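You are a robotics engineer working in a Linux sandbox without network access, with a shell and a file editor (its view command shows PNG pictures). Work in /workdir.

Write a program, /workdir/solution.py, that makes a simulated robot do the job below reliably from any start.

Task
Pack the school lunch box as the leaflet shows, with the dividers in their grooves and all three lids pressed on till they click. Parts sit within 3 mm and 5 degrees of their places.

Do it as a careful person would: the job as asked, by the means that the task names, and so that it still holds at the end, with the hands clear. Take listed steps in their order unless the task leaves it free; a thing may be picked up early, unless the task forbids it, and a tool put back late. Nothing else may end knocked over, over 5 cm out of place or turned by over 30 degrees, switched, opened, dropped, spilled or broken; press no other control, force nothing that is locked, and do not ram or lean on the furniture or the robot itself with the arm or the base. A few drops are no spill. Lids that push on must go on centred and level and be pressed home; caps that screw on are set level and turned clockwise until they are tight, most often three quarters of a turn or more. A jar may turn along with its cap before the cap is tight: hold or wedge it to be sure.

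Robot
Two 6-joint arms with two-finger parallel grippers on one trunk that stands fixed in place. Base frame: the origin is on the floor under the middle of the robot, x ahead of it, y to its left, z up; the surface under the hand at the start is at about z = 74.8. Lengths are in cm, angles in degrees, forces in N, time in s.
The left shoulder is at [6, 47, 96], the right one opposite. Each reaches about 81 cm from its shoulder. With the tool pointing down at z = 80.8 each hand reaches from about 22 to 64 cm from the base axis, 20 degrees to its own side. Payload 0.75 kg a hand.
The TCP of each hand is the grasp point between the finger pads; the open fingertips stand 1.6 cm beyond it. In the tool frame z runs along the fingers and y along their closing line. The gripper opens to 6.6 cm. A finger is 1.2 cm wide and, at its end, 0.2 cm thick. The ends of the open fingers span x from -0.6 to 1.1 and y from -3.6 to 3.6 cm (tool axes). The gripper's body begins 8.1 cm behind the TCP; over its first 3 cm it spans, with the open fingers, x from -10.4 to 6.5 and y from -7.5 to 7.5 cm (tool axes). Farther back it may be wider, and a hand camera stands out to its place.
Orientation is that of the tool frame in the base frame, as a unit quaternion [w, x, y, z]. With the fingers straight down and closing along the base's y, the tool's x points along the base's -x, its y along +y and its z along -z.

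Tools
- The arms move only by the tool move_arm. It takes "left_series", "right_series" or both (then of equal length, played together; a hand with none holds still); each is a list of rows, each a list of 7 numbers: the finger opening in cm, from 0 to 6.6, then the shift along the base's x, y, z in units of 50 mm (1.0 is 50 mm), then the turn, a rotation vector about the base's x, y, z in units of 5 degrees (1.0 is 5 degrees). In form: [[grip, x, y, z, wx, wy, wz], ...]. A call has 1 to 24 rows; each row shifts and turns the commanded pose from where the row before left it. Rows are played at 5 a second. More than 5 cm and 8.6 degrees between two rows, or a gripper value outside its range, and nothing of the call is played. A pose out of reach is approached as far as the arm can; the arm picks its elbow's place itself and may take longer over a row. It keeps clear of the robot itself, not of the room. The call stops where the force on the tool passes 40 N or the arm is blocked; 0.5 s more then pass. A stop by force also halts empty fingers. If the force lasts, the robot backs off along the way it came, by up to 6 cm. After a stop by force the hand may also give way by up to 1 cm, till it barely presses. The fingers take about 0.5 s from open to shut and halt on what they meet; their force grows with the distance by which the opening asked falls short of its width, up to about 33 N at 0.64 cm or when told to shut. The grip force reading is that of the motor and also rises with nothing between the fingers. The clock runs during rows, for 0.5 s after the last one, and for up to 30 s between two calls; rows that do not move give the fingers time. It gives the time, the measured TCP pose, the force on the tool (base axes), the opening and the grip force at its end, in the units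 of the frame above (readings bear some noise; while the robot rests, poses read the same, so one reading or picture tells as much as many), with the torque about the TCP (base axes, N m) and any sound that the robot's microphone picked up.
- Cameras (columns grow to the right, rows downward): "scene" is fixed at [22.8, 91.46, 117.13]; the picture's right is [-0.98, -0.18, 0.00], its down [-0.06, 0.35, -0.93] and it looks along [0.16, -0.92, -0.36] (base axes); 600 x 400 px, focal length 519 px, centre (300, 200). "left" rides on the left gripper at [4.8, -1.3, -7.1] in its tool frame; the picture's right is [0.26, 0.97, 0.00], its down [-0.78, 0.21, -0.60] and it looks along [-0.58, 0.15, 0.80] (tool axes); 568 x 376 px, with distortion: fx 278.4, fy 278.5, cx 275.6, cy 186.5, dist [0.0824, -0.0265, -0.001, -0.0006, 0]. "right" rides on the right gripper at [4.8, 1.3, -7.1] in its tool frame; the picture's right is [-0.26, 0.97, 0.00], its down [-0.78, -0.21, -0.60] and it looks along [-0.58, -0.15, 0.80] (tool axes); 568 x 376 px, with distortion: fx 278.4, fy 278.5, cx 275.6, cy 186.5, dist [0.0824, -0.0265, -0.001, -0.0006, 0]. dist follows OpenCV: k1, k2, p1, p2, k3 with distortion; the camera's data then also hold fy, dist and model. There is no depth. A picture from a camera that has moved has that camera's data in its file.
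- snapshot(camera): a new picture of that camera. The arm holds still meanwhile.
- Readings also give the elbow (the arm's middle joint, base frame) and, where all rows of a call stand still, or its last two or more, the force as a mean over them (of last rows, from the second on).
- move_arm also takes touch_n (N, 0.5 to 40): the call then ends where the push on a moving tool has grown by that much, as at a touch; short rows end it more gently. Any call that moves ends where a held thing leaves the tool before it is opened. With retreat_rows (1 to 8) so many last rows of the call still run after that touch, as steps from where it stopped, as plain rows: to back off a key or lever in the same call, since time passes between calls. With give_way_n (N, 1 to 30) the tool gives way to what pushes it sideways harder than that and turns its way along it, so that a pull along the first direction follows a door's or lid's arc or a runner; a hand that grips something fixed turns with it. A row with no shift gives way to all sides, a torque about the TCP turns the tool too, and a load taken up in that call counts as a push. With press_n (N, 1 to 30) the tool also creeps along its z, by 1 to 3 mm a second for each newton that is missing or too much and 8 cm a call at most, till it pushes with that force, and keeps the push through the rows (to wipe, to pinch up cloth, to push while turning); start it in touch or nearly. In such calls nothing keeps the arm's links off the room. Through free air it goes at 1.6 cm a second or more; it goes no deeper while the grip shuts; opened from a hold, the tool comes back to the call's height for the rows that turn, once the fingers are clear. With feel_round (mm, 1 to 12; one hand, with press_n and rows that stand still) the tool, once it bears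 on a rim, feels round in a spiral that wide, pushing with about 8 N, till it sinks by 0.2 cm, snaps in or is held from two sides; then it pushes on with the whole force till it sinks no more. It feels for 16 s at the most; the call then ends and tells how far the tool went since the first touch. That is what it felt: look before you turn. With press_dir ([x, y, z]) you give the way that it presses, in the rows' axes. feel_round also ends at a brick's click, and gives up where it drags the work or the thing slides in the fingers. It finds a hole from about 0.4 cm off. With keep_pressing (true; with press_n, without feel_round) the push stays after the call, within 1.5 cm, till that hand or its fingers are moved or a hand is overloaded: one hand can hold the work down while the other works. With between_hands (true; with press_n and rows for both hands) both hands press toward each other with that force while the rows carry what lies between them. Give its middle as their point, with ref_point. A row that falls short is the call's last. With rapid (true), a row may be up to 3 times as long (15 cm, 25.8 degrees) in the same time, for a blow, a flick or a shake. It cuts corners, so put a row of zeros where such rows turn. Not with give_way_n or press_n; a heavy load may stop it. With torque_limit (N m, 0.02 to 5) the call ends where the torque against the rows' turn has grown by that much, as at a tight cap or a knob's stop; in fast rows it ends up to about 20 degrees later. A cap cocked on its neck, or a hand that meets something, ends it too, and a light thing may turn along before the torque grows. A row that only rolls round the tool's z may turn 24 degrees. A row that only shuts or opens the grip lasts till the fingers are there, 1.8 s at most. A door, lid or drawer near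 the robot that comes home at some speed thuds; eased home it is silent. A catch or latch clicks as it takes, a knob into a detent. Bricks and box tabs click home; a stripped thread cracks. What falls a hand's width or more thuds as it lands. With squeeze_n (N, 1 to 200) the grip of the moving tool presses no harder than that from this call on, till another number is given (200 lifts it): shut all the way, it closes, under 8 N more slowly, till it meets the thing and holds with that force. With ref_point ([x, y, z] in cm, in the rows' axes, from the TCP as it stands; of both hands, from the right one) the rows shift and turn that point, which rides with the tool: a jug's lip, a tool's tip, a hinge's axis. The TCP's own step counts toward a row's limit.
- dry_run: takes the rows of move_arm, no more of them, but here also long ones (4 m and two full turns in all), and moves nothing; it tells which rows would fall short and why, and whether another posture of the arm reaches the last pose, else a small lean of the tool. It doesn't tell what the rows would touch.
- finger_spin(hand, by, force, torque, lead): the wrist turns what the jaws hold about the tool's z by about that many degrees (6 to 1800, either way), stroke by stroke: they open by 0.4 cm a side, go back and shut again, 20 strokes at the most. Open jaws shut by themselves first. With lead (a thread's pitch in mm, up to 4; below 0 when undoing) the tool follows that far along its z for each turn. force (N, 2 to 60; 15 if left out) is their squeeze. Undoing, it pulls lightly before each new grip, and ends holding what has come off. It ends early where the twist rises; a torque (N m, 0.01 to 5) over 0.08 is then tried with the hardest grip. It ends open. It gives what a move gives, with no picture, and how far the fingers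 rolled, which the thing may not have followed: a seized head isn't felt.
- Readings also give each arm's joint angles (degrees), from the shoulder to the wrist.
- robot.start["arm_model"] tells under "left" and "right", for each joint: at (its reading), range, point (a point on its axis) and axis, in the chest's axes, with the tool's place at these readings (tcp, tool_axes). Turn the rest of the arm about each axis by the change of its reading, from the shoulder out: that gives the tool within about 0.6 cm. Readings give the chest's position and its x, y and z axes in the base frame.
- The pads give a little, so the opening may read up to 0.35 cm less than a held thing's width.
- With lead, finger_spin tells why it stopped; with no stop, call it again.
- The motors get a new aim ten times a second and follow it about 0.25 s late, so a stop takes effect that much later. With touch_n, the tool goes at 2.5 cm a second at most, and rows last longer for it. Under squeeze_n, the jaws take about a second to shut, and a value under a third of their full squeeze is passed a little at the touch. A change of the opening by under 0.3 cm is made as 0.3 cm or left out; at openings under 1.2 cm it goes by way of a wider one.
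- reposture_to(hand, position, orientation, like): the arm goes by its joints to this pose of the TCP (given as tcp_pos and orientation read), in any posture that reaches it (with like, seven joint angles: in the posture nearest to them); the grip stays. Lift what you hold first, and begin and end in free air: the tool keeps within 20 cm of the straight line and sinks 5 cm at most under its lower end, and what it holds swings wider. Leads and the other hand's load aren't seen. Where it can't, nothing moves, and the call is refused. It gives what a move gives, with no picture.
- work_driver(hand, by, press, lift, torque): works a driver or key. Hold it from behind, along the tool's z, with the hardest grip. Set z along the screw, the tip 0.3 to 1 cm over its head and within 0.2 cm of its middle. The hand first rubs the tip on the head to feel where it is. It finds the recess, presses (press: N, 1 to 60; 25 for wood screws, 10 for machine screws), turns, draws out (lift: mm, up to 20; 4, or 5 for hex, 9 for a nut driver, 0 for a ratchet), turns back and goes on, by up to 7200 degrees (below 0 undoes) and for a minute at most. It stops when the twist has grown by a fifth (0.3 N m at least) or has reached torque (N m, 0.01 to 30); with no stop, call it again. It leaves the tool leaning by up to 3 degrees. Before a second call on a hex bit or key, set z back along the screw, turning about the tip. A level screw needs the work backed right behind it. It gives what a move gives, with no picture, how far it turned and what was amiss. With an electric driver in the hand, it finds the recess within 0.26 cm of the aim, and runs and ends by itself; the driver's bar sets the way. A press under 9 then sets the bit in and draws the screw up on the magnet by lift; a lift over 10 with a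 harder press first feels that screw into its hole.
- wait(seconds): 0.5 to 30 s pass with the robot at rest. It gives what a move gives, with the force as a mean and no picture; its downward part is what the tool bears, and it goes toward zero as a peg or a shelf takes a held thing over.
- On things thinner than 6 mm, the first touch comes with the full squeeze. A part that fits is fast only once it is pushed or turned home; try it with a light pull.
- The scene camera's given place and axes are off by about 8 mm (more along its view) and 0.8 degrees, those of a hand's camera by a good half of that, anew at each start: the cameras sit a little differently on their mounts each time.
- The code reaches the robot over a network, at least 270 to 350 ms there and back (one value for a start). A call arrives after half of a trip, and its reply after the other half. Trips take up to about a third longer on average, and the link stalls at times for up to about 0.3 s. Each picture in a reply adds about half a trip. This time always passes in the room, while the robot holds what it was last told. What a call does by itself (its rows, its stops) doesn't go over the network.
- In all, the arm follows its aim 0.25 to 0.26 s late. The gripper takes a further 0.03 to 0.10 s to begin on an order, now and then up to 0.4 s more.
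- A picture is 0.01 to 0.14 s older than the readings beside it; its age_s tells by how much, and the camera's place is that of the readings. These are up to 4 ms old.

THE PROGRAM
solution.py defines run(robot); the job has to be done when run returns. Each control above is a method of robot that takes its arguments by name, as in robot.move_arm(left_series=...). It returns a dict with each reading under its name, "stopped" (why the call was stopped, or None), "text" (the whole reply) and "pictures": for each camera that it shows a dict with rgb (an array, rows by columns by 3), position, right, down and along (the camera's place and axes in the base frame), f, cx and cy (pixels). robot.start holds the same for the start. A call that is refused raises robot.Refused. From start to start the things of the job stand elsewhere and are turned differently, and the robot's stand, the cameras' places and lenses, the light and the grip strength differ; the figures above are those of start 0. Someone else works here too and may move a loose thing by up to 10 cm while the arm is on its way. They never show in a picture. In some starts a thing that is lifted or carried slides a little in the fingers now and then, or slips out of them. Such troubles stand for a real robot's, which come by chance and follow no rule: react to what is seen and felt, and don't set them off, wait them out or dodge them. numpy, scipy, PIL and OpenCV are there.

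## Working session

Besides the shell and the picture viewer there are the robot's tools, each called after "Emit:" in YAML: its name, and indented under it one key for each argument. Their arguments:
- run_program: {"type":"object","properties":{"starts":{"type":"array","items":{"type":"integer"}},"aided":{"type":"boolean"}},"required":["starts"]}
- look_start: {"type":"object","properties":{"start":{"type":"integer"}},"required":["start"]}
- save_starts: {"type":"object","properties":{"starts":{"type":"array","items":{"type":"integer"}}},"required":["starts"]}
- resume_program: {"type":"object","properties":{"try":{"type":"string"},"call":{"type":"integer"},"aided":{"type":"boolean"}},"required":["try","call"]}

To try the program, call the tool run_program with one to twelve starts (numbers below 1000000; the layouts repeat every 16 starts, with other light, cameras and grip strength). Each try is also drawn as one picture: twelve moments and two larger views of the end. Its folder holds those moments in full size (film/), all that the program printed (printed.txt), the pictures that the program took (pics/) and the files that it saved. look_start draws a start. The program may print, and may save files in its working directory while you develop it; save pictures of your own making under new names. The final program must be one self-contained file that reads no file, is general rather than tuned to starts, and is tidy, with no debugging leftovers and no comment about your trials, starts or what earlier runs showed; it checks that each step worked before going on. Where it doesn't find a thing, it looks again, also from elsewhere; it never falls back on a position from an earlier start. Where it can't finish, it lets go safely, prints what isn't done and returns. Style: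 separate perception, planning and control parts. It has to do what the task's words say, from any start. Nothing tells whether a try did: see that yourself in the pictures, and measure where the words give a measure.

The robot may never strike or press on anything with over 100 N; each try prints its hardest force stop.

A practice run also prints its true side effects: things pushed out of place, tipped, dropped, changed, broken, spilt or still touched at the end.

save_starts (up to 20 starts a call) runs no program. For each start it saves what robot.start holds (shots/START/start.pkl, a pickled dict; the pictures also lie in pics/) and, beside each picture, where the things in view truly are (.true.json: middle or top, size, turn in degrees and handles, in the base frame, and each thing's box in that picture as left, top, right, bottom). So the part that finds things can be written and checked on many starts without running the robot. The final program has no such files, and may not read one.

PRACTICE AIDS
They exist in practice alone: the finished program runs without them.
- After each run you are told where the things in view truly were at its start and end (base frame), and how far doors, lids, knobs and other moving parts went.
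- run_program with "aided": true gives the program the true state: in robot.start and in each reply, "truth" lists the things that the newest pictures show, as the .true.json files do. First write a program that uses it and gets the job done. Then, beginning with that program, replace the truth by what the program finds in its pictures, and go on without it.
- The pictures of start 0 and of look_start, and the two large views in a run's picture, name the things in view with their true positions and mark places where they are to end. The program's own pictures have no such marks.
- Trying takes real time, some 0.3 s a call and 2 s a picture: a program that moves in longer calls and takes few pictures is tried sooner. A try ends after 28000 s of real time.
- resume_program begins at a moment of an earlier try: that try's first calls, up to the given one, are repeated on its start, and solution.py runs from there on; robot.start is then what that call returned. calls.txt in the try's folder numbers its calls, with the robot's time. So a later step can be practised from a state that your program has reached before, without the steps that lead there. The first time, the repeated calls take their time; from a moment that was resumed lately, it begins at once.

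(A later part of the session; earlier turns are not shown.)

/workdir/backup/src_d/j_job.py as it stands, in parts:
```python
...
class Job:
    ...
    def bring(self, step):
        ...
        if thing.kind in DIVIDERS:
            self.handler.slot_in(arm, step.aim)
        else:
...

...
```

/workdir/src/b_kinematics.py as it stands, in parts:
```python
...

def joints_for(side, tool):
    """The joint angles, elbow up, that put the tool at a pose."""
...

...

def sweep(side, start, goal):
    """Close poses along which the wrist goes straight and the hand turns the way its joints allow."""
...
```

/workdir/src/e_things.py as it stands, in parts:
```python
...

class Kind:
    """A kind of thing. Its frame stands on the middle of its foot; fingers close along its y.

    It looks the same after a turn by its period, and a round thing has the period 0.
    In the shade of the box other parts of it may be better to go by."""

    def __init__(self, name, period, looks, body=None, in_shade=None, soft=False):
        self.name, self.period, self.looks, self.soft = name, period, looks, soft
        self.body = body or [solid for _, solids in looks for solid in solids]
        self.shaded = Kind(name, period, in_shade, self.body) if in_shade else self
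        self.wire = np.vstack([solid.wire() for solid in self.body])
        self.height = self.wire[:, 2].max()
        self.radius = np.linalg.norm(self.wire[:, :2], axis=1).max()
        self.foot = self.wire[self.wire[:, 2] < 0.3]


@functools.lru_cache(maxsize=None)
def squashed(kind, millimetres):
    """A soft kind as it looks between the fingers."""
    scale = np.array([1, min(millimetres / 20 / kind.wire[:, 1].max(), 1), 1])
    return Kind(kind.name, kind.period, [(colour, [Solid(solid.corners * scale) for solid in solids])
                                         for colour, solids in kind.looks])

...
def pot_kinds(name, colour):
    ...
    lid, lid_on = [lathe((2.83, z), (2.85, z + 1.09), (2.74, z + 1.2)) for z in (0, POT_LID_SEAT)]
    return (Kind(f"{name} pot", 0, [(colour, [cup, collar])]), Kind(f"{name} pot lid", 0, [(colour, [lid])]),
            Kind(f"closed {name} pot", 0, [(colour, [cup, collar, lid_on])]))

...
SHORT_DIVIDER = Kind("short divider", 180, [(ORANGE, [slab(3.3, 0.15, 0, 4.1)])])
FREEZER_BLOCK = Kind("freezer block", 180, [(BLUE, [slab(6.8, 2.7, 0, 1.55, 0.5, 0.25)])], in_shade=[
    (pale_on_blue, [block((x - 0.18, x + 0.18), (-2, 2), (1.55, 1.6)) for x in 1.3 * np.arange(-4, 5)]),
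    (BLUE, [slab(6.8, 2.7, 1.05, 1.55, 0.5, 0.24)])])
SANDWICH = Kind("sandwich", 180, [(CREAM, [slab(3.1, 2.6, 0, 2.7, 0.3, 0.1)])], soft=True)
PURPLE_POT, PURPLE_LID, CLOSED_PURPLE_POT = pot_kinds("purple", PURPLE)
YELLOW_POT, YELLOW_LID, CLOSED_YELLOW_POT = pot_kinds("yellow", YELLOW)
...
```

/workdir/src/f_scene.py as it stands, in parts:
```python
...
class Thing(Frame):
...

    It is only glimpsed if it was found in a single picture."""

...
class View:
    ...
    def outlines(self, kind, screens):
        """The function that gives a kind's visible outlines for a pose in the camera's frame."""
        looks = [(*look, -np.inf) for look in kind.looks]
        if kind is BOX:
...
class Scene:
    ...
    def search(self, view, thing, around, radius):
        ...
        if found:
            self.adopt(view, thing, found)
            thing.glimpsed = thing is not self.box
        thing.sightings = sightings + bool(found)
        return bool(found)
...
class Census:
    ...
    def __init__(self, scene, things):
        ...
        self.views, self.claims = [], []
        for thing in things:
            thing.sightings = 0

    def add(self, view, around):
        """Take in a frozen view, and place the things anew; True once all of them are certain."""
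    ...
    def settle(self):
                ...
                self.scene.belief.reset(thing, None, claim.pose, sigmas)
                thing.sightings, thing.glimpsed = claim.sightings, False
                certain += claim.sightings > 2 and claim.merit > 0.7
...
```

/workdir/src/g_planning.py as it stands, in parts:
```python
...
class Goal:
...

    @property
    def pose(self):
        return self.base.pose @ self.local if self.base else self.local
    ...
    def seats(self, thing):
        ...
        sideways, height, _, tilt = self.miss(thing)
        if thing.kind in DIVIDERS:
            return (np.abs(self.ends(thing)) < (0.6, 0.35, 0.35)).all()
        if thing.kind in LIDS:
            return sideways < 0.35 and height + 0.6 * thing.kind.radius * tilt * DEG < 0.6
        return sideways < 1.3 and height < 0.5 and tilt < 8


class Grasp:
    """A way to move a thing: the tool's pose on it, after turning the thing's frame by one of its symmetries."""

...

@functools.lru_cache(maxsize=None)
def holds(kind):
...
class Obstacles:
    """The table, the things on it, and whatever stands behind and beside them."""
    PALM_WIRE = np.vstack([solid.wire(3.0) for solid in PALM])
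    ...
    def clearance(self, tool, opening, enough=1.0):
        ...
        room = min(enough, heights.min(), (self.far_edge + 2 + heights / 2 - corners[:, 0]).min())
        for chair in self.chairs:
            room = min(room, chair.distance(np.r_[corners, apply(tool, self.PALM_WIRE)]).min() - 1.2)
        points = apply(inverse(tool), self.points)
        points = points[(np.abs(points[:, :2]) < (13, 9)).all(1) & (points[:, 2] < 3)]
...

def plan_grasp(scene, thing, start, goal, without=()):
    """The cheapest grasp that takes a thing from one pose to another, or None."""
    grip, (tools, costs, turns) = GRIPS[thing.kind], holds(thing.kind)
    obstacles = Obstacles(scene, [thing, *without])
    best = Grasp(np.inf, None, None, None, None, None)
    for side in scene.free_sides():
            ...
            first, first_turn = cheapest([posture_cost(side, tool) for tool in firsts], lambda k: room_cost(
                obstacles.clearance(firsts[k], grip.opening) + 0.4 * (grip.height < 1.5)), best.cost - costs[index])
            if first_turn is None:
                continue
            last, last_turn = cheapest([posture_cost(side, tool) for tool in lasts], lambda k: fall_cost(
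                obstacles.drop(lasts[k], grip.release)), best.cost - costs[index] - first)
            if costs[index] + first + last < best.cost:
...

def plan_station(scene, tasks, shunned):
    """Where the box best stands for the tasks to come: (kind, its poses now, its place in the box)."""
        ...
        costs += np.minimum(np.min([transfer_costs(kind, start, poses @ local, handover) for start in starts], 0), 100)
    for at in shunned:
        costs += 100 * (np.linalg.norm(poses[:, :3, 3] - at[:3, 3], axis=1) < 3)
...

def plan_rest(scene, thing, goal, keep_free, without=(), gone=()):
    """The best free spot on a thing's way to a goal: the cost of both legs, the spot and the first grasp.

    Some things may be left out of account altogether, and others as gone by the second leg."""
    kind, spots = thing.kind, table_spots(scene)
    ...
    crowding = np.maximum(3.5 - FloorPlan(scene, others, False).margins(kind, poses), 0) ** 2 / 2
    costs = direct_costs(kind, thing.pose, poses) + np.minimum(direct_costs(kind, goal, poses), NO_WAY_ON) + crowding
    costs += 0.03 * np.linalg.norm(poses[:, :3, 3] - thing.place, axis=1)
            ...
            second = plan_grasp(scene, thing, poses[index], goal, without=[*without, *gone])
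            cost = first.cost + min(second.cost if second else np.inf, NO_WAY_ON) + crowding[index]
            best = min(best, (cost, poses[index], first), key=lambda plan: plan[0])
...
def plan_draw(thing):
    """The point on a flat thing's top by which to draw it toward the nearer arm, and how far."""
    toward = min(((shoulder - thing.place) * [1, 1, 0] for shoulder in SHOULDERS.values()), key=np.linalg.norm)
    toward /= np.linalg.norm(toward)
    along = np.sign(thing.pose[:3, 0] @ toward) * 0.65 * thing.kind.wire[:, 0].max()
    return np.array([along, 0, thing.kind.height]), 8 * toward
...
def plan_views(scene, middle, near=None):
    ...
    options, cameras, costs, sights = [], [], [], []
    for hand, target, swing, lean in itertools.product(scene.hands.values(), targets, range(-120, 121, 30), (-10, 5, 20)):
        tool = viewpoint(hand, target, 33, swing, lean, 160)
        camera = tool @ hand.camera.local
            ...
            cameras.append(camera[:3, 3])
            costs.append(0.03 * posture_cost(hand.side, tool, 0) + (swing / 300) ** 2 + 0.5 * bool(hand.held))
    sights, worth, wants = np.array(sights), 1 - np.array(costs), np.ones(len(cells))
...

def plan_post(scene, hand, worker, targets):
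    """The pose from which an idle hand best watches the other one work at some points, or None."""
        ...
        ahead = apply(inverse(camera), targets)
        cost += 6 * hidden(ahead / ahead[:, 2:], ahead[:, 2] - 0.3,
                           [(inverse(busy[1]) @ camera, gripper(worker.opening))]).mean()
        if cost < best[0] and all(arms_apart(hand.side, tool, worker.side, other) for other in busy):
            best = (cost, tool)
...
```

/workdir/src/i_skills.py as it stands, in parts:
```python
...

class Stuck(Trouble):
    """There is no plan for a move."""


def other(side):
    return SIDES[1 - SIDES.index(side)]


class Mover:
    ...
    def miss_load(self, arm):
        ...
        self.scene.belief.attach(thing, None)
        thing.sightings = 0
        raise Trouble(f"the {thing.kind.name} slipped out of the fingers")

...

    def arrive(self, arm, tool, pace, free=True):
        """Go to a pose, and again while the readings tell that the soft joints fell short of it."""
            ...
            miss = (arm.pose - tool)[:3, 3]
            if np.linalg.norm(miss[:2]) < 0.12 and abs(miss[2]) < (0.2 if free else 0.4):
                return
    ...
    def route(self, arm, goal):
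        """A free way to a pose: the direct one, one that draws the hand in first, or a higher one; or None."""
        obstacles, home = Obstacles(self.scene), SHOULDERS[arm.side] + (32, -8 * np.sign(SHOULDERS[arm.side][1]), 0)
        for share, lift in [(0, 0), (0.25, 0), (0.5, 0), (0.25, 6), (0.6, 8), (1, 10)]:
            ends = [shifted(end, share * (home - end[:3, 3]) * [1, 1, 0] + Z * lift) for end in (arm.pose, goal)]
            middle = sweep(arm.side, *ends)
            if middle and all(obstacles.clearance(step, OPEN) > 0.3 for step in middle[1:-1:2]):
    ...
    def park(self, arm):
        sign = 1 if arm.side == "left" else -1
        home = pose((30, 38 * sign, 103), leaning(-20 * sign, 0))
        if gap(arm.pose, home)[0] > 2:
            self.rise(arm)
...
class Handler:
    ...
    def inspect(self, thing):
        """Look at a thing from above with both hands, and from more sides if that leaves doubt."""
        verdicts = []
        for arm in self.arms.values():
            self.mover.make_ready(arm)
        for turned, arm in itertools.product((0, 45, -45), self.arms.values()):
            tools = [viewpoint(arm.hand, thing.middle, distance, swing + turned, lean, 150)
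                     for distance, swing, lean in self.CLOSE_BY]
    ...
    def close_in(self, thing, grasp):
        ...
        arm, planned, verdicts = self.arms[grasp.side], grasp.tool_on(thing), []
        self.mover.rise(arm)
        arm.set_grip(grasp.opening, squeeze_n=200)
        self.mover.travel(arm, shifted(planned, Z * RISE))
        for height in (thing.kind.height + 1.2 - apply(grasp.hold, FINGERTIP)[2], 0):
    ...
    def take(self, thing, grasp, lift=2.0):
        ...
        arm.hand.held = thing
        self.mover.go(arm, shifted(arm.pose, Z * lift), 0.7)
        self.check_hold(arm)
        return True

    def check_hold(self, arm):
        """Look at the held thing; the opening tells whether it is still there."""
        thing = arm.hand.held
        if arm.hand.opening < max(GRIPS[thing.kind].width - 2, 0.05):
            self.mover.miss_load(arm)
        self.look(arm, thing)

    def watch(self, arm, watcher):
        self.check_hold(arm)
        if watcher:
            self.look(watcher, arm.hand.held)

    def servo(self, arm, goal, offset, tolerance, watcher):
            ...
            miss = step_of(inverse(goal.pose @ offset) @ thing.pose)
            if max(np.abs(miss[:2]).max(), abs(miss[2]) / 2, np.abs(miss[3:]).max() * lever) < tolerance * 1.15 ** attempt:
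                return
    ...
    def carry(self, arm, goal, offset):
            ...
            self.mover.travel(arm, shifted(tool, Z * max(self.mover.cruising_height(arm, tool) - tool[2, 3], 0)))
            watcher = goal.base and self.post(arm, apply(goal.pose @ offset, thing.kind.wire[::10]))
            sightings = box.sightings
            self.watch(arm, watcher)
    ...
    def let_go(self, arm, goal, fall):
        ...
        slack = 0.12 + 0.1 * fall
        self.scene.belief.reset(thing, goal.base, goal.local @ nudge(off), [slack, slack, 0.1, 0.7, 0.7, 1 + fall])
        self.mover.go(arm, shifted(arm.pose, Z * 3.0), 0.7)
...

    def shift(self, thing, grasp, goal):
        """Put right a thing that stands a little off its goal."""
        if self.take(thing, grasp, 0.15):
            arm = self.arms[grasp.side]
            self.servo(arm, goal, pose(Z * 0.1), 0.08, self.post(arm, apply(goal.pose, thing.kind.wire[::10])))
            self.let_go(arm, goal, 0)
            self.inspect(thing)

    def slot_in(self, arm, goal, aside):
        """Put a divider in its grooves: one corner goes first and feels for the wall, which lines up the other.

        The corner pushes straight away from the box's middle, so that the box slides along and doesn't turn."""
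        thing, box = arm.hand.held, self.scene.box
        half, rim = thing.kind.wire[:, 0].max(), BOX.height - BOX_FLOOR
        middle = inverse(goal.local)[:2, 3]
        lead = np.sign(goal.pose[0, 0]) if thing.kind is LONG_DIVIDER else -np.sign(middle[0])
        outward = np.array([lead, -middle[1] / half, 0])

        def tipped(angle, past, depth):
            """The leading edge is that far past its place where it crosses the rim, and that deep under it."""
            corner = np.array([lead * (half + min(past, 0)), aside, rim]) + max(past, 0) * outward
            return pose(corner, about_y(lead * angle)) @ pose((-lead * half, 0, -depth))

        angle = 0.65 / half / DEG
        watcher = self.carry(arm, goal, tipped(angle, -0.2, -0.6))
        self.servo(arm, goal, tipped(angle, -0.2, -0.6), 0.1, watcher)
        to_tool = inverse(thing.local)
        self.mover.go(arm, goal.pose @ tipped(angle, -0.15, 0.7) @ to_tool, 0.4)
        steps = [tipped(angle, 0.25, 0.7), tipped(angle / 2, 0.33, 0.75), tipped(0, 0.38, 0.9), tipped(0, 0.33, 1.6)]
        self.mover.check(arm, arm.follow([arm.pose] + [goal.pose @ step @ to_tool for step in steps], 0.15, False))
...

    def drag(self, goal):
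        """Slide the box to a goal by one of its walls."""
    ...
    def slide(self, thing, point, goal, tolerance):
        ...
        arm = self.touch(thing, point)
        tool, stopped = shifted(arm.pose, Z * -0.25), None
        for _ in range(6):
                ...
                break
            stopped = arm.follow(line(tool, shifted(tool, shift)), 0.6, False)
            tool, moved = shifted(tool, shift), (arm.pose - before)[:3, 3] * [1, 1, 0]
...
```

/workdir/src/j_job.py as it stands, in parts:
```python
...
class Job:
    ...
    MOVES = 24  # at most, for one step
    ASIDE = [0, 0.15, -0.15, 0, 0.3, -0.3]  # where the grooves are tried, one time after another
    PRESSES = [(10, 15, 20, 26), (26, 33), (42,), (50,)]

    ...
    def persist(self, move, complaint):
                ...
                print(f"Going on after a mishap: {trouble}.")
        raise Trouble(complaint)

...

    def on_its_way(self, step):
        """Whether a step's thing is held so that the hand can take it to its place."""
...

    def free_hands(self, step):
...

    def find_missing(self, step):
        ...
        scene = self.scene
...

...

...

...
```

```bash
cd /workdir; python - <<'E'
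import sys; sys.path.insert(0,'dev')
from ed import sub,cut
# ---- kinematics
cut('b_','def sweep(',None,'''def sweep(side, start, goal, bulge):
    """Close poses along which the hand turns the way its joints allow, and the wrist bulges so far off a straight line."""
    (yaw, lean), (last_yaw, last_lean) = yaw_and_lean(start), yaw_and_lean(goal)
    reach = max(stretch(side, start), stretch(side, goal), 57) + 1
    for swing in sorted(wrap(last_yaw - yaw) + np.array([-360, 0, 360]), key=abs):
        count = int(max(gap(start, goal)[0] / 1.5, abs(swing) / 4, np.linalg.norm(last_lean - lean) / 3, 2 * bulge)) + 2
        path = []
        for share in np.linspace(0, 1, count):
            rotation = about_z(yaw + share * swing) @ turn(lean + share * (last_lean - lean)) @ DOWN
            wrist = (1 - share) * wrist_of(start) + share * wrist_of(goal)
            position = wrist + HAND * rotation[:, 2] - bulge * np.sin(np.pi * share) * toward_shoulder(side, wrist)
            position[2] = (1 - share) * start[2, 3] + share * goal[2, 3]
            path.append(pose(position, rotation))
        joints = np.array([joints_for(side, tool) for tool in path])
        if (np.abs(np.diff(joints, axis=0)).max() < 60 and all(within_range(q, 5.0) for q in joints[1:-1])
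                and all(stretch(side, tool) < reach for tool in path)):
            return path
    return None
''')
sub('b_','def joints_for(','''def toward_shoulder(side, point):
    """The level direction from a point to a shoulder."""
    way = (SHOULDERS[side] - point) * [1, 1, 0]
    return way / np.linalg.norm(way)


def joints_for(''')
# ---- things
cut('e_','class Kind:','@functools.lru_cache','''class Kind:
    """A kind of thing. Its frame stands on the middle of its foot; fingers close along its y.

    It looks the same after a turn by its period, and a round thing has the period 0.
    Only so much of its outline counts as lies above the height from which on it is lit."""

    def __init__(self, name, period, looks, body=None, soft=False, lit=-np.inf):
        self.name, self.period, self.looks, self.soft, self.lit = name, period, looks, soft, lit
        self.body = body or [solid for _, solids in looks for solid in solids]
        self.shaded = self
        self.wire = np.vstack([solid.wire() for solid in self.body])
        self.height = self.wire[:, 2].max()
        self.radius = np.linalg.norm(self.wire[:, :2], axis=1).max()
        self.foot = self.wire[self.wire[:, 2] < 0.3]

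    def in_shade(self, lit, looks=None):
        """Note what to go by in the shade of the box."""
        self.shaded = Kind(self.name, self.period, looks or self.looks, self.body, lit=lit)
        return self


''')
sub('e_','''    return (Kind(f"{name} pot", 0, [(colour, [cup, collar])]), Kind(f"{name} pot lid", 0, [(colour, [lid])]),
            Kind(f"closed {name} pot", 0, [(colour, [cup, collar, lid_on])]))''','''    return (Kind(f"{name} pot", 0, [(colour, [cup, collar])]).in_shade(3.9),
            Kind(f"{name} pot lid", 0, [(colour, [lid])]),
            Kind(f"closed {name} pot", 0, [(colour, [cup, collar, lid_on])]).in_shade(3.9))''')
sub('e_','''0.5, 0.25)])], in_shade=[
''','''0.5, 0.25)])]).in_shade(0, [
''')
sub('e_','''              soft=True)
SATSUMA = Kind("satsuma", 0, [(ORANGE, [lathe(*oval(2.7, 2.25, 1.9, -57.5))])], soft=True)''','''              soft=True).in_shade(2.7, [(BROWN, [lathe((2.4, 2.8), *oval(2.72, 1.7, 3.2, 0))])])
SATSUMA = Kind("satsuma", 0, [(ORANGE, [lathe(*oval(2.7, 2.25, 1.9, -57.5))])],
               soft=True).in_shade(2.0, [(ORANGE, [lathe(*oval(2.7, 2.25, 2.25, -57.5))])])''')
# ---- scene
sub('f_','looks = [(*look, -np.inf) for look in kind.looks]','looks = [(*look, kind.lit) for look in kind.looks]')
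cut('f_','    It is only glimpsed if','    @property\n    def place','''    It is doubtful if it has gone from its place, until several pictures have been searched for it."""

    def __init__(self, belief, kind):
        super().__init__(belief, None, np.eye(4), np.zeros(6))
        self.kind, self.sightings, self.doubtful = kind, 0, False
        self.grips_tried = []

    def lose(self):
        self.sightings, self.doubtful = 0, True

''')
sub('f_','''            self.adopt(view, thing, found)
            thing.glimpsed = thing is not self.box
        thing.sightings = sightings + bool(found)''','''            self.adopt(view, thing, found)
        thing.sightings, thing.doubtful = sightings + bool(found), thing is not self.box''')
sub('f_','''        for thing in things:
            thing.sightings = 0

''','''        for thing in things:
            thing.sightings, thing.doubtful = 0, False

''')
sub('f_','thing.sightings, thing.glimpsed = claim.sightings, False','thing.sightings = claim.sightings')
# ---- planning
sub('g_','''class Grasp:
''','''class Slot(Goal):
    """A divider's goal and the way there: one corner goes first and feels for the wall, which lines up the other.

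    The corner pushes straight away from the box's middle, so that the box slides along and doesn't turn."""
    RIM = BOX.height - BOX_FLOOR

    def __init__(self, box, local, kind):
        super().__init__(box, local)
        middle = inverse(local)[:2, 3]
        self.half, self.aside = kind.wire[:, 0].max(), 0.0
        self.lead = np.sign(local[0, 0]) if kind is LONG_DIVIDER else -np.sign(middle[0])
        self.outward = np.array([self.lead, -middle[1] / self.half, 0])

    def tipped(self, drop, past, depth):
        """The leading edge hangs so much lower than the middle; it is that far past its place where it crosses
        the rim, and that deep under it."""
        corner = (self.lead * (self.half + min(past, 0)), self.aside, self.RIM) + max(past, 0) * self.outward
        return pose(corner, about_y(self.lead * drop / self.half / DEG)) @ pose((-self.lead * self.half, 0, -depth))

    @property
    def entry(self):
        return self.tipped(0.65, -0.2, -0.6)


class Grasp:
''')
sub('g_','''        for chair in self.chairs:
            room = min(room, chair.distance(np.r_[corners, apply(tool, self.PALM_WIRE)]).min() - 1.2)
''','''        hull = np.r_[corners, apply(tool, self.PALM_WIRE)]
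        for chair in self.chairs:
            room = min(room, chair.distance(hull).min() - 1.2)
        for shoulder in SHOULDERS.values():
            room = min(room, np.linalg.norm(np.maximum(hull - shoulder, (-np.inf, -np.inf, 0)), axis=1).min() - 9.5)
''')
sub('g_','"""The table, the things on it, and whatever stands behind and beside them."""','"""The table, the things on it, whatever stands behind and beside them, and the posts under the shoulders."""')
sub('g_','''def plan_grasp(scene, thing, start, goal, without=()):
    """The cheapest grasp that takes a thing from one pose to another, or None."""
    grip, (tools, costs, turns) = GRIPS[thing.kind], holds(thing.kind)
    obstacles = Obstacles(scene, [thing, *without])
''','''def retry_cost(thing, tool):
    """A grip that was tried at this very place has not got the thing away from there."""
    return 3 * sum((np.array(gap(tool, tried)) < (2.5, 12)).all() for tried in thing.grips_tried)


def plan_grasp(scene, thing, start, goal, without=()):
    """The cheapest grasp that takes a thing from one pose to another, or None."""
    grip, (tools, costs, turns) = GRIPS[thing.kind], holds(thing.kind)
    obstacles, stops = Obstacles(scene, [thing, *without]), [(goal, RISE)]
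    if thing.kind in DIVIDERS:
        stops.append((goal @ Slot(scene.box, inverse(scene.box.pose) @ goal, thing.kind).entry, 0))
''')
sub('g_','''                obstacles.clearance(firsts[k], grip.opening) + 0.4 * (grip.height < 1.5)), best.cost - costs[index])''','''                obstacles.clearance(firsts[k], grip.opening) + 0.4 * (grip.height < 1.5)
            ) + retry_cost(thing, firsts[k]), best.cost - costs[index])''')
sub('g_','''            last, last_turn = cheapest([posture_cost(side, tool) for tool in lasts], lambda k: fall_cost(
''','''            postures = [max(posture_cost(side, stop @ turned @ tools[index], rise) for stop, rise in stops)
                        for turned in turns]
            last, last_turn = cheapest(postures, lambda k: fall_cost(
''')
cut('g_','def plan_station(','    for at in shunned:','''def task_costs(scene, tasks, stations):
    """For each pose of the box, what some tasks cost: (kind, its poses now, its place in the box)."""
    costs, handover = np.zeros(len(stations)), handover_costs(scene, stations)
    for kind, starts, local in tasks:
        places, weight = [local], 1
        if kind in DIVIDERS:
            places, weight = [local, shifted(local @ Slot(scene.box, local, kind).entry, Z * -RISE)], 1.5
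        costs += weight * np.minimum(np.min([np.max([transfer_costs(kind, start, stations @ place, handover)
                                                     for place in places], 0) for start in starts], 0), 100)
    return costs


def plan_station(scene, work, shunned):
    """Where the box best stands, given a function that tells what the work to come costs at each of some poses."""
    box, yaw = scene.box, np.mean([yaw_of(mat.pose) for mat in scene.mats])
    places = itertools.product(np.arange(scene.near_edge + 9, scene.near_edge + 22), box.place[1] + np.arange(-16, 17))
    poses = np.array([flat_pose(x, y, TABLE, yaw) for x, y in places])
    poses = np.r_[[box.pose], poses[FloorPlan(scene).margins(BOX, poses) > 0.7]]
    costs = np.r_[0, np.full(len(poses) - 1, EXTRA_MOVE)] + work(poses)
''')
sub('g_','''def plan_rest(scene, thing, goal, keep_free, without=(), gone=()):
    """The best free spot on a thing's way to a goal: the cost of both legs, the spot and the first grasp.

    Some things may be left out of account altogether, and others as gone by the second leg."""''','''def plan_rest(scene, thing, goal, keep_free, without=(), gone=(), no_way_on=NO_WAY_ON):
    """The best free spot on a thing's way to a goal: the cost of both legs, the spot and the first grasp.

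    Some things may be left out of account altogether, and others as gone by the second leg,
    which never costs more than having no way on."""''')
sub('g_','np.minimum(direct_costs(kind, goal, poses), NO_WAY_ON)','np.minimum(direct_costs(kind, goal, poses), no_way_on)')
sub('g_','min(second.cost if second else np.inf, NO_WAY_ON)','min(second.cost if second else np.inf, no_way_on)')
sub('g_','''    toward = min(((shoulder - thing.place) * [1, 1, 0] for shoulder in SHOULDERS.values()), key=np.linalg.norm)
    toward /= np.linalg.norm(toward)
''','''    toward = toward_shoulder(min(SIDES, key=lambda side: np.linalg.norm(SHOULDERS[side] - thing.place)), thing.place)
''')
sub('g_','''    for hand, target, swing, lean in itertools.product(scene.hands.values(), targets, range(-120, 121, 30), (-10, 5, 20)):
''','''    hands = [scene.hands[side] for side in scene.free_sides()]
    for hand, target, swing, lean in itertools.product(hands, targets, range(-120, 121, 30), (-10, 5, 20)):
''')
sub('g_',' + (swing / 300) ** 2 + 0.5 * bool(hand.held))',' + (swing / 300) ** 2)')
sub('g_','''        cost += 6 * hidden(ahead / ahead[:, 2:], ahead[:, 2] - 0.3,
                           [(inverse(busy[1]) @ camera, gripper(worker.opening))]).mean()
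''','''        rays = ahead / ahead[:, 2:]
        cost += 6 * hidden(rays, ahead[:, 2] - 0.3, [(inverse(busy[1]) @ camera, gripper(worker.opening))]).mean()
        cost += 20 * (np.abs(rays[:, :2]) > (0.9, 0.6)).any(1).mean()
''')
sub('g_','''def plan_post(''','''def plan_park(hand):
    """Where a hand is out of the other's way; what it holds stays upright."""
    side, tool = hand.side, hand.tool.pose
    sign = np.sign(SHOULDERS[side][1])
    if not hand.held:
        return pose((30, 38 * sign, 103), leaning(-20 * sign, 0))
    rotation = about_z(-20 * sign - joints_for(side, tool)[0]) @ tool[:3, :3]
    return pose(SHOULDERS[side] + (30, -11 * sign, 20) + HAND * rotation[:, 2], rotation)


def plan_post(''')
# ---- skills
sub('i_','''class Stuck(Trouble):
    """There is no plan for a move."""
''','''class Stuck(Trouble):
    """There is no plan for a move."""


class Hopeless(Exception):
    """The job can't be finished."""
''')
sub('i_','''        thing.sightings = 0
        raise Trouble(f"the {thing.kind.name} slipped''','''        thing.lose()
        raise Trouble(f"the {thing.kind.name} slipped''')
sub('i_','''        thing.sightings = 0
        raise Trouble(f"the {thing.kind.name} isn't where''','''        thing.lose()
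        raise Trouble(f"the {thing.kind.name} isn't where''')
sub('i_','''"""A free way to a pose: the direct one, one that draws the hand in first, or a higher one; or None."""''','''"""A free way to a pose: the direct one, a curved one, one that draws the hand in first or a higher one; or None."""''')
sub('i_','''        for share, lift in [(0, 0), (0.25, 0), (0.5, 0), (0.25, 6), (0.6, 8), (1, 10)]:
''','''        for (share, lift), bulge in itertools.product([(0, 0), (0.25, 0), (0.5, 0), (0.25, 6), (0.6, 8), (1, 10)], (0, 9)):
''')
sub('i_','sweep(arm.side, *ends)','sweep(arm.side, *ends, bulge)')
sub('i_','''        sign = 1 if arm.side == "left" else -1
        home = pose((30, 38 * sign, 103), leaning(-20 * sign, 0))
''','''        home = plan_park(arm.hand)
''')
sub('i_','''        """Look at a thing from above with both hands, and from more sides if that leaves doubt."""
        verdicts = []
        for arm in self.arms.values():
            self.mover.make_ready(arm)
        for turned, arm in itertools.product((0, 45, -45), self.arms.values()):
''','''        """Look at a thing from above with the free hands, and from more sides if that leaves doubt."""
        verdicts = []
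        for arm in self.arms.values():
            self.mover.make_ready(arm)
            if arm.hand.held:
                self.mover.park(arm)
        for turned, side in itertools.product((0, 45, -45), self.scene.free_sides()):
            arm = self.arms[side]
''')
sub('i_','''        self.mover.rise(arm)
        arm.set_grip(grasp.opening, squeeze_n=200)
''','''        thing.grips_tried.append(planned)
        self.mover.rise(arm)
        arm.set_grip(grasp.opening, squeeze_n=200)
''')
sub('i_','''        self.mover.go(arm, shifted(arm.pose, Z * lift), 0.7)
        self.check_hold(arm)
        return True
''','''        self.mover.go(arm, shifted(arm.pose, Z * lift), 0.7)
        self.check_hold(arm)
        return True
''')
sub('i_','''        """Look at the held thing; the opening tells whether it is still there."""
        thing = arm.hand.held
        if arm.hand.opening < max(GRIPS[thing.kind].width - 2, 0.05):
            self.mover.miss_load(arm)
        self.look(arm, thing)

    def watch(self, arm, watcher):
        self.check_hold(arm)
        if watcher:
            self.look(watcher, arm.hand.held)
''','''        """The opening tells whether the held thing is still there."""
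        if arm.hand.opening < max(GRIPS[arm.hand.held.kind].width - 2, 0.05):
            self.mover.miss_load(arm)

    def watch(self, arm, watcher):
        self.check_hold(arm)
        for viewer in filter(None, (arm, watcher)):
            self.look(viewer, arm.hand.held)
''')
sub('i_','''        self.mover.go(arm, shifted(arm.pose, Z * lift), 0.7)
        self.check_hold(arm)
''','''        self.mover.go(arm, shifted(arm.pose, Z * lift), 0.7)
        self.check_hold(arm)
        if lift > 1:
            self.look(arm, thing)
''')
sub('i_','abs(miss[2]) / 2,','abs(miss[2]) / 3,')
sub('i_','''            watcher = goal.base and self.post(arm, apply(goal.pose @ offset, thing.kind.wire[::10]))
''','''            sights = [apply(goal.pose @ offset, thing.kind.wire)] + [apply(box.pose, BOX.wire)] * (thing.kind is BOX_LID)
            watcher = goal.base and self.post(arm, np.vstack(sights)[::10])
''')
sub('i_','[slack, slack, 0.1, 0.7, 0.7, 1 + fall]','[slack, slack, 0.06, 0.7, 0.7, 1 + fall]')
cut('i_','    def shift(self','    def drag(self','''    def shift(self, thing, grasp, goal):
        """Put right a thing that stands a little off its goal. The joints' readings are fine enough for so short a way."""
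        if self.take(thing, grasp, 0.15):
            arm = self.arms[grasp.side]
            self.mover.arrive(arm, goal.pose @ pose(Z * 0.1) @ inverse(thing.local), 0.4, free=False, tolerance=0.06)
            self.let_go(arm, goal, 0)
            self.inspect(thing)

    def slot_in(self, arm, slot):
        """Put a divider in its grooves. If it goes in beside them, the next try aims the other way."""
        thing, box = arm.hand.held, self.scene.box
        watcher = self.carry(arm, slot, slot.entry)
        self.servo(arm, slot, slot.entry, 0.1, watcher)
        tools = [slot.pose @ slot.tipped(*step) @ inverse(thing.local) for step in
                 [(0.65, -0.15, 0.7), (0.65, 0.25, 0.7), (0.33, 0.33, 0.75), (0, 0.38, 0.9), (0, 0.33, 1.6)]]
        self.mover.go(arm, tools[0], 0.4)
        self.mover.check(arm, arm.follow([arm.pose] + tools[1:], 0.15, False))
        box.local = shifted(box.local, slot.pose[:3, :3] @ slot.outward * 0.3)
        self.scene.belief.doubt(box, [0.2, 0.2, 0, 0, 0, 0.7])
        self.scene.belief.doubt(thing, [0.05, 0, 0.05, 0, 1.0, 0])
        self.watch(arm, watcher)
        _, asides, heights = slot.ends(thing).T
        if np.ptp(heights) > 0.6 or heights.mean() > slot.RIM - 1.0 or np.abs(asides).max() > 0.42:
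            slot.aside = np.clip(slot.aside - np.clip(0.4 * asides.mean(), -0.15, 0.15), -0.35, 0.35)
            raise Trouble(f"the {thing.kind.name} missed its grooves")
        self.mover.check(arm, arm.go(shifted(arm.pose, Z * (0.1 - heights.mean())), 0.5, free=False))
        self.let_go(arm, slot, 0)

''')
sub('i_','def arrive(self, arm, tool, pace, free=True):','def arrive(self, arm, tool, pace, free=True, tolerance=0.12):')
sub('i_','np.linalg.norm(miss[:2]) < 0.12 and','np.linalg.norm(miss[:2]) < tolerance and')
cut('i_','''        tool, stopped = shifted(arm.pose, Z * -0.25), None''','''            stopped = arm.follow(line''','''        start = apply(thing.pose, point)
        tip, way = apply(inverse(arm.pose), start), np.linalg.norm(goal.pose[:3, 3] - start)
        tool, stopped = shifted(arm.pose, Z * -(0.25 + 0.08 * way)), None
        for _ in range(6):
            at, before = apply(thing.pose, point), arm.pose
            shift = (goal.pose[:3, 3] - at) * [1, 1, 0]
            if stopped or np.linalg.norm(shift) < tolerance or np.linalg.norm((apply(before, tip) - at)[:2]) > 1.5:
                break
            shift *= min(4 / np.linalg.norm(shift), 1)
''')
# ---- job
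sub('j_','''    ASIDE = [0, 0.15, -0.15, 0, 0.3, -0.3]  # where the grooves are tried, one time after another
''','')
sub('j_','        raise Trouble(complaint)','        raise Hopeless(complaint)')
sub('j_','''    except (Trouble, robot.Refused) as trouble:
        print(f"Giving up''','''    except (Hopeless, robot.Refused) as trouble:
        print(f"Giving up''')
cut('j_','    def on_its_way(','    def free_hands','''    def carrying_cost(self, step, box_pose):
        """What it costs the hand that holds a step's thing to take it to its place in a box at some pose."""
        place = box_pose @ inverse(self.scene.box.pose) @ step.aim.pose
        stops = [place] + ([place @ step.aim.entry] if step.kind in DIVIDERS else [])
        return max(posture_cost(self.scene.holder(step.thing).side, stop @ inverse(step.thing.local), 2) for stop in stops)

    def on_its_way(self, step):
        """Whether a step's thing is held so that the hand can take it to its place."""
        return step.tries and self.scene.holder(step.thing) and self.carrying_cost(step, self.scene.box.pose) < np.inf

''')
cut('j_','    def find_missing(','    def choose(','''    def find_missing(self, step):
        """Look for whatever has gone from its place. For what this step needs, doubt at last all that lies outside the box."""
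        scene = self.scene
        for thing in [thing for thing in scene.things if thing.doubtful]:
            self.surveyor.look_for([thing], thing.place)
        for things in ([scene.box], [self.goal(step).base], [step.thing] if step.thing else self.free_things(step.kind)):
            loose = [part for part in scene.parts if not part.parent and part.kind not in DIVIDERS]
            for sought in (things, things + loose, things):
                if not any(thing.sightings for thing in things):
                    self.surveyor.look_for(list(dict.fromkeys(sought)))
            if not any(thing.sightings for thing in things):
                raise Hopeless(f"the {things[0].kind.name} isn't to be seen")

    def settle_box(self, step):
        """Bring the box to where both arms reach well, or the one that holds a divider; True once it stands there."""
        scene, box = self.scene, self.scene.box
        if self.on_its_way(step):
            return True
        if len(scene.free_sides()) < 2:
            self.station = plan_station(scene, lambda poses: [min(self.carrying_cost(step, at), 100) for at in poses],
                                        self.shunned)
        elif self.station is None or gap(box.pose, self.station)[0] > 2.5:
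            tasks = [(task.kind, [thing.pose for thing in [task.thing] + self.free_things(task.kind)
                                  if thing and thing.sightings], task.local) for task in self.steps if not task.done]
            self.station = plan_station(scene, functools.partial(task_costs, scene, [task for task in tasks if task[1]]),
                                        self.shunned)
        else:
            return True
        if gap(box.pose, self.station)[0] < 0.1:
            return True
        try:
            if self.clear(lane(box, self.station)):
                self.handler.drag(self.station)
        except Stuck:
            self.shunned, self.station = self.shunned + [self.station], None
            raise
        return False

''')
sub('j_','''        things = self.free_things(step.kind)
        return min''','''        things = [thing for thing in self.free_things(step.kind) if thing.sightings]
        return min''')
sub('j_','gone=[self.scene.box, *self.scene.packed()]), thing) for thing in things]','gone=[self.scene.box, *self.scene.packed()], no_way_on=2.5 * EXTRA_MOVE), thing)\n                 for thing in things]')
sub('j_','''            if not self.handler.take(thing, grasp):
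                return
''','''            if thing.kind in DIVIDERS:
                step.aim = Slot(scene.box, step.aim.local, thing.kind)
            if not self.handler.take(thing, grasp):
                return
''')
sub('j_','self.handler.slot_in(arm, step.aim, self.ASIDE[(self.MOVES - 1 - step.tries) % len(self.ASIDE)])','self.handler.slot_in(arm, step.aim)')
E
grep -n "glimpsed" src/* dev/*.py; python dev/stub.py 0 1 2 3 4 5 6 7 > tmp/s0.txt 2>&1 & python dev/stub.py 8 9 10 11 12 13 14 15 > tmp/s1.txt 2>&1; wait; cat tmp/s0.txt tmp/s1.txt | cut -c1-900
```

```text
0 17s sw:r3/l15->ASIDE[ 56.5 -33. ] | DRAG[35.5 -0.2] l0/l5 | long d:l1/l10 | long d:l4/l25 | short d:l0/l-0 | short d:l4/l40 | freezer block:r12/l25 | sw:r3/l20 | sw:r1/l10 | P pot:r3/l35 | Y pot:r1/l25 | P pot lid:r3/l35 | Y pot lid:r2/l25 | muffin:r0/l5 | satsuma:r2/l-0 | box lid:l1/l20
1 38s DRAG[35.5 17.8] l0/l-0 | long d:l1/l-0 | long d:l1/l-0 | short d:l0/l-0 | short d:l0/l5 | freezer block:r8/l30->ASIDE[43.5  1. ] | freezer block:l12/l20 | sw:l3/l10 | sw:r1/l15->ASIDE[30.5  1. ] | sw:l1/l10 | P pot:l5/l40 | Y pot:r0/l15->ASIDE[30.5  1. ] | Y pot:l0/l10 | P pot lid:r1/l15->ASIDE[30.5  1. ] | P pot lid:l0/l5 | Y pot lid:r0/l10->ASIDE[30.5  1. ] | Y pot lid:l0/l5 | muffin:r7/l35 | satsuma:r8/l25 | box lid:l0/l-0
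2 8s satsuma:l0/l10->ASIDE[35.5 18. ] | DRAG[40.5  0.8] l1/l15 | long d:l1/l15 | long d:l4/l30 | short d:l0/l10 | short d:l6/l45 | freezer block:r19/l35 | sw:r6/l20 | sw:r3/l10 | P pot:r4/l40 | Y pot:r2/l30 | P pot lid:r5/l40 | Y pot lid:r3/l30 | muffin:r1/l15 | satsuma:l7/l20 | box lid:l2/l25
3 18s P pot:r0/l15->ASIDE[ 48.5 -17. ] | DRAG[35.5 -0.2] l0/l5 | long d:l1/l10 | long d:l4/l25 | short d:l0/l-0 | short d:l4/l40 | freezer block:r12/l25 | sw:r6/l10 | sw:r15/l-0 | P pot:r3/l35 | Y pot:r1/l25 | P pot lid:r3/l30 | Y pot lid:r2/l25 | muffin:r0/l5 | satsuma:r2/l-0 | box lid:l1/l20
4 16s muffin:r0/l-0->ASIDE[ 40.5 -23. ] | DRAG[35.5 -0.2] l0/l5 | long d:l1/l10 | long d:l4/l25 | short d:l0/l-0 | short d:l4/l40 | freezer block:r12/l25 | sw:r3/l10 | sw:r4/l-0 | P pot:r3/l35 | Y pot:r1/l25 | P pot lid:r3/l30 | Y pot lid:r2/l25 | muffin:r0/l5 | satsuma:r2/l-0 | box lid:l1/l20
5 16s DRAG[35.5  1.8] l0/l5 | long d:l1/l5 | long d:l3/l20 | short d:l0/l-0 | short d:l4/l35 | freezer block:r12/l25 | sw:r4/l20 | sw:r2/l-10 | P pot:r3/l35 | Y pot:r2/l30 | P pot lid:r4/l35 | Y pot lid:r3/l30 | muffin:r1/l5 | satsuma:r4/l-10 | box lid:l1/l15
6 14s DRAG[35.5  3.8] l0/l5 | long d:l1/l-0 | long d:l2/l-15 | short d:l0/l-0 | short d:l3/l35 | freezer block:r13/l25 | sw:r6/l30 | sw:r4/l15 | P pot:r4/l40 | Y pot:r3/l30 | P pot lid:r5/l40 | Y pot lid:r3/l30 | muffin:r1/l15 | satsuma:r3/l-0 | box lid:l1/l10
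7 14s sw:r0/l-0->ASIDE[ 38.5 -17. ] | DRAG[35.5 -0.2] l0/l5 | long d:l1/l10 | long d:l4/l25 | short d:l0/l-0 | short d:l4/l40 | freezer block:r11/l25 | sw:r3/l20 | sw:r4/l-25 | P pot:r3/l35 | Y pot:r1/l25 | P pot lid:r3/l30 | Y pot lid:r2/l25 | muffin:r0/l5 | satsuma:r2/l-0 | box lid:l1/l20
8 17s P pot:r0/l10->ASIDE[ 48.5 -17. ] | DRAG[35.5 -0.2] l0/l5 | long d:l1/l10 | long d:l4/l25 | short d:l0/l-0 | short d:l4/l40 | freezer block:r12/l25 | sw:r6/l10 | sw:r5/l-25 | P pot:r3/l35 | Y pot:r1/l25 | P pot lid:r3/l30 | Y pot lid:r2/l25 | muffin:r0/l5 | satsuma:r2/l-0 | box lid:l1/l20
9 23s DRAG[36.5 -0.2] r1/l-5 | long d:l1/l10 | long d:l4/l30 | short d:l0/l5 | short d:l5/l40 | freezer block:r11/l15 | sw:r3/l20 | sw:r2/l-0 | P pot:r4/l30 | Y pot:r2/l25 | P pot lid:r3/l35 | Y pot lid:r2/l25 | muffin:r1/l5 | satsuma:r2/l-0 | box lid:l1/l20
10 16s sw:r1/l-10->ASIDE[ 54.5 -27. ] | DRAG[40.5 -2.2] r2/l-10 | long d:l2/l20 | long d:l7/l35 | short d:l1/l15 | short d:l7/l45 | freezer block:r14/l25 | sw:r4/l20 | sw:r3/l-15 | P pot:r3/l35 | Y pot:r1/l25 | P pot lid:r4/l35 | Y pot lid:r2/l25 | muffin:r1/l5 | satsuma:r2/l-0 | box lid:l3/l35
11 13s satsuma:r0/l-0->ASIDE[ 45.5 -25. ] | DRAG[40.5 -0.2] l2/l20 | long d:l2/l15 | long d:l5/l35 | short d:l1/l10 | short d:l6/l45 | freezer block:r15/l25 | sw:r5/l20 | sw:r4/l-10 | P pot:r4/l40 | Y pot:r2/l30 | P pot lid:r4/l40 | Y pot lid:r3/l30 | muffin:r1/l15 | satsuma:r2/l-0 | box lid:l2/l30
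12 7s sw:r1/l25->ASIDE[ 50.5 -26. ] | DRAG[45.5 12.8] l2/l20 | long d:l1/l-0 | long d:l1/l15 | short d:l0/l-0 | short d:l3/l30 | Y pot:r1/l25->ASIDE[40.5 -4. ] | P pot:r3/l35->ASIDE[48.5 -4. ] | SLIDE[ 62.87 -19.82] | Y pot:l2/l30->ASIDE[59.5 21. ] | P pot:l4/l40->ASIDE[59.5 12. ] | freezer block:r3/l35->ASIDE[44.5 -4. ] | freezer block:l16/l30 | sw:r2/l-15->ASIDE[40.5 -4. ] | sw:l4/l30 | sw:r1/l15->ASIDE[40.5 -4. ] | sw:l4/l25 | P pot:l3/l35 | Y pot:l1/l25 | P pot lid:r3/l30->ASIDE[40.5 -4. ] | P pot lid:l2/l25 | Y pot lid:r1/l15->ASIDE[40.5 -4. ] | Y pot lid:l2/l25 | muffin:r8/l40 | satsuma:r8/l25 | box lid:l4/l15
13 15s satsuma:r0/l10->ASIDE[ 37.5 -12. ] | DRAG[35.5  4.8] l0/l5 | long d:l1/l-0 | long d:l2/l15 | short d:l0/l-0 | short d:l3/l30 | freezer block:r15/l25 | sw:r7/l30 | sw:r4/l10 | P pot:l2/l30 | Y pot:r3/l35 | P pot lid:r5/l40 | Y pot lid:r4/l35 | muffin:r1/l15 | satsuma:r3/l-0 | box lid:l1/l10
14 8s long d:l1/l-0 | long d:l1/l15 | short d:l0/l-0 | short d:l3/l30 | freezer block:r9/l40->ASIDE[30.5 17. ] | freezer block:l8/l5 | sw:l2/l10 | sw:r1/l10->ASIDE[30.5  1. ] | sw:l1/l10 | P pot:l5/l40 | Y pot:r0/l15->ASIDE[30.5  1. ] | Y pot:l0/l10 | P pot lid:r1/l15->ASIDE[30.5  1. ] | P pot lid:l0/l10 | Y pot lid:l5/l35 | muffin:r9/l40 | satsuma:r9/l30 | box lid:l1/l10
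15 27s satsuma:r0/l-0->ASIDE[ 44.5 -26. ] | P pot:r0/l5->ASIDE[ 47.5 -46. ] | DRAG[35.5 -2.2] r1/l-5 | long d:l1/l15 | long d:l5/l30 | short d:l0/l5 | short d:l5/l45 | freezer block:r10/l15 | sw:r2/l10 | sw:r6/l40 | P pot:r2/l30 | Y pot:r1/l20 | P pot lid:r2/l30 | Y pot lid:r2/l20 | muffin:r0/l5 | satsuma:r2/l-0 | box lid:l2/l25
```

```bash
cd /workdir; ls; wc -l src/*.py; ls runs | tail -15; cat dev/build.sh
```

```text
backup
dev
notes.txt
pics
runs
shots
solution.py
src
src_old
start0
tmp
truths.txt
view
   168 src/a_geometry.py
   121 src/b_kinematics.py
   152 src/c_belief.py
   196 src/d_pictures.py
   132 src/e_things.py
   439 src/f_scene.py
   553 src/g_planning.py
   156 src/h_control.py
   479 src/i_skills.py
   304 src/j_job.py
  2700 total
016_start41
016_start42
016_start43
017_start44
017_start45
017_start46
017_start47
017_start48
017_start49
017_start51
017_start54
017_start56
017_start57
017_start58
017_start59
#!/bin/bash
cd /workdir
cat src/*.py dev/trace.py "$@" > solution.py && python3 -m py_compile solution.py && rm -rf __pycache__
```

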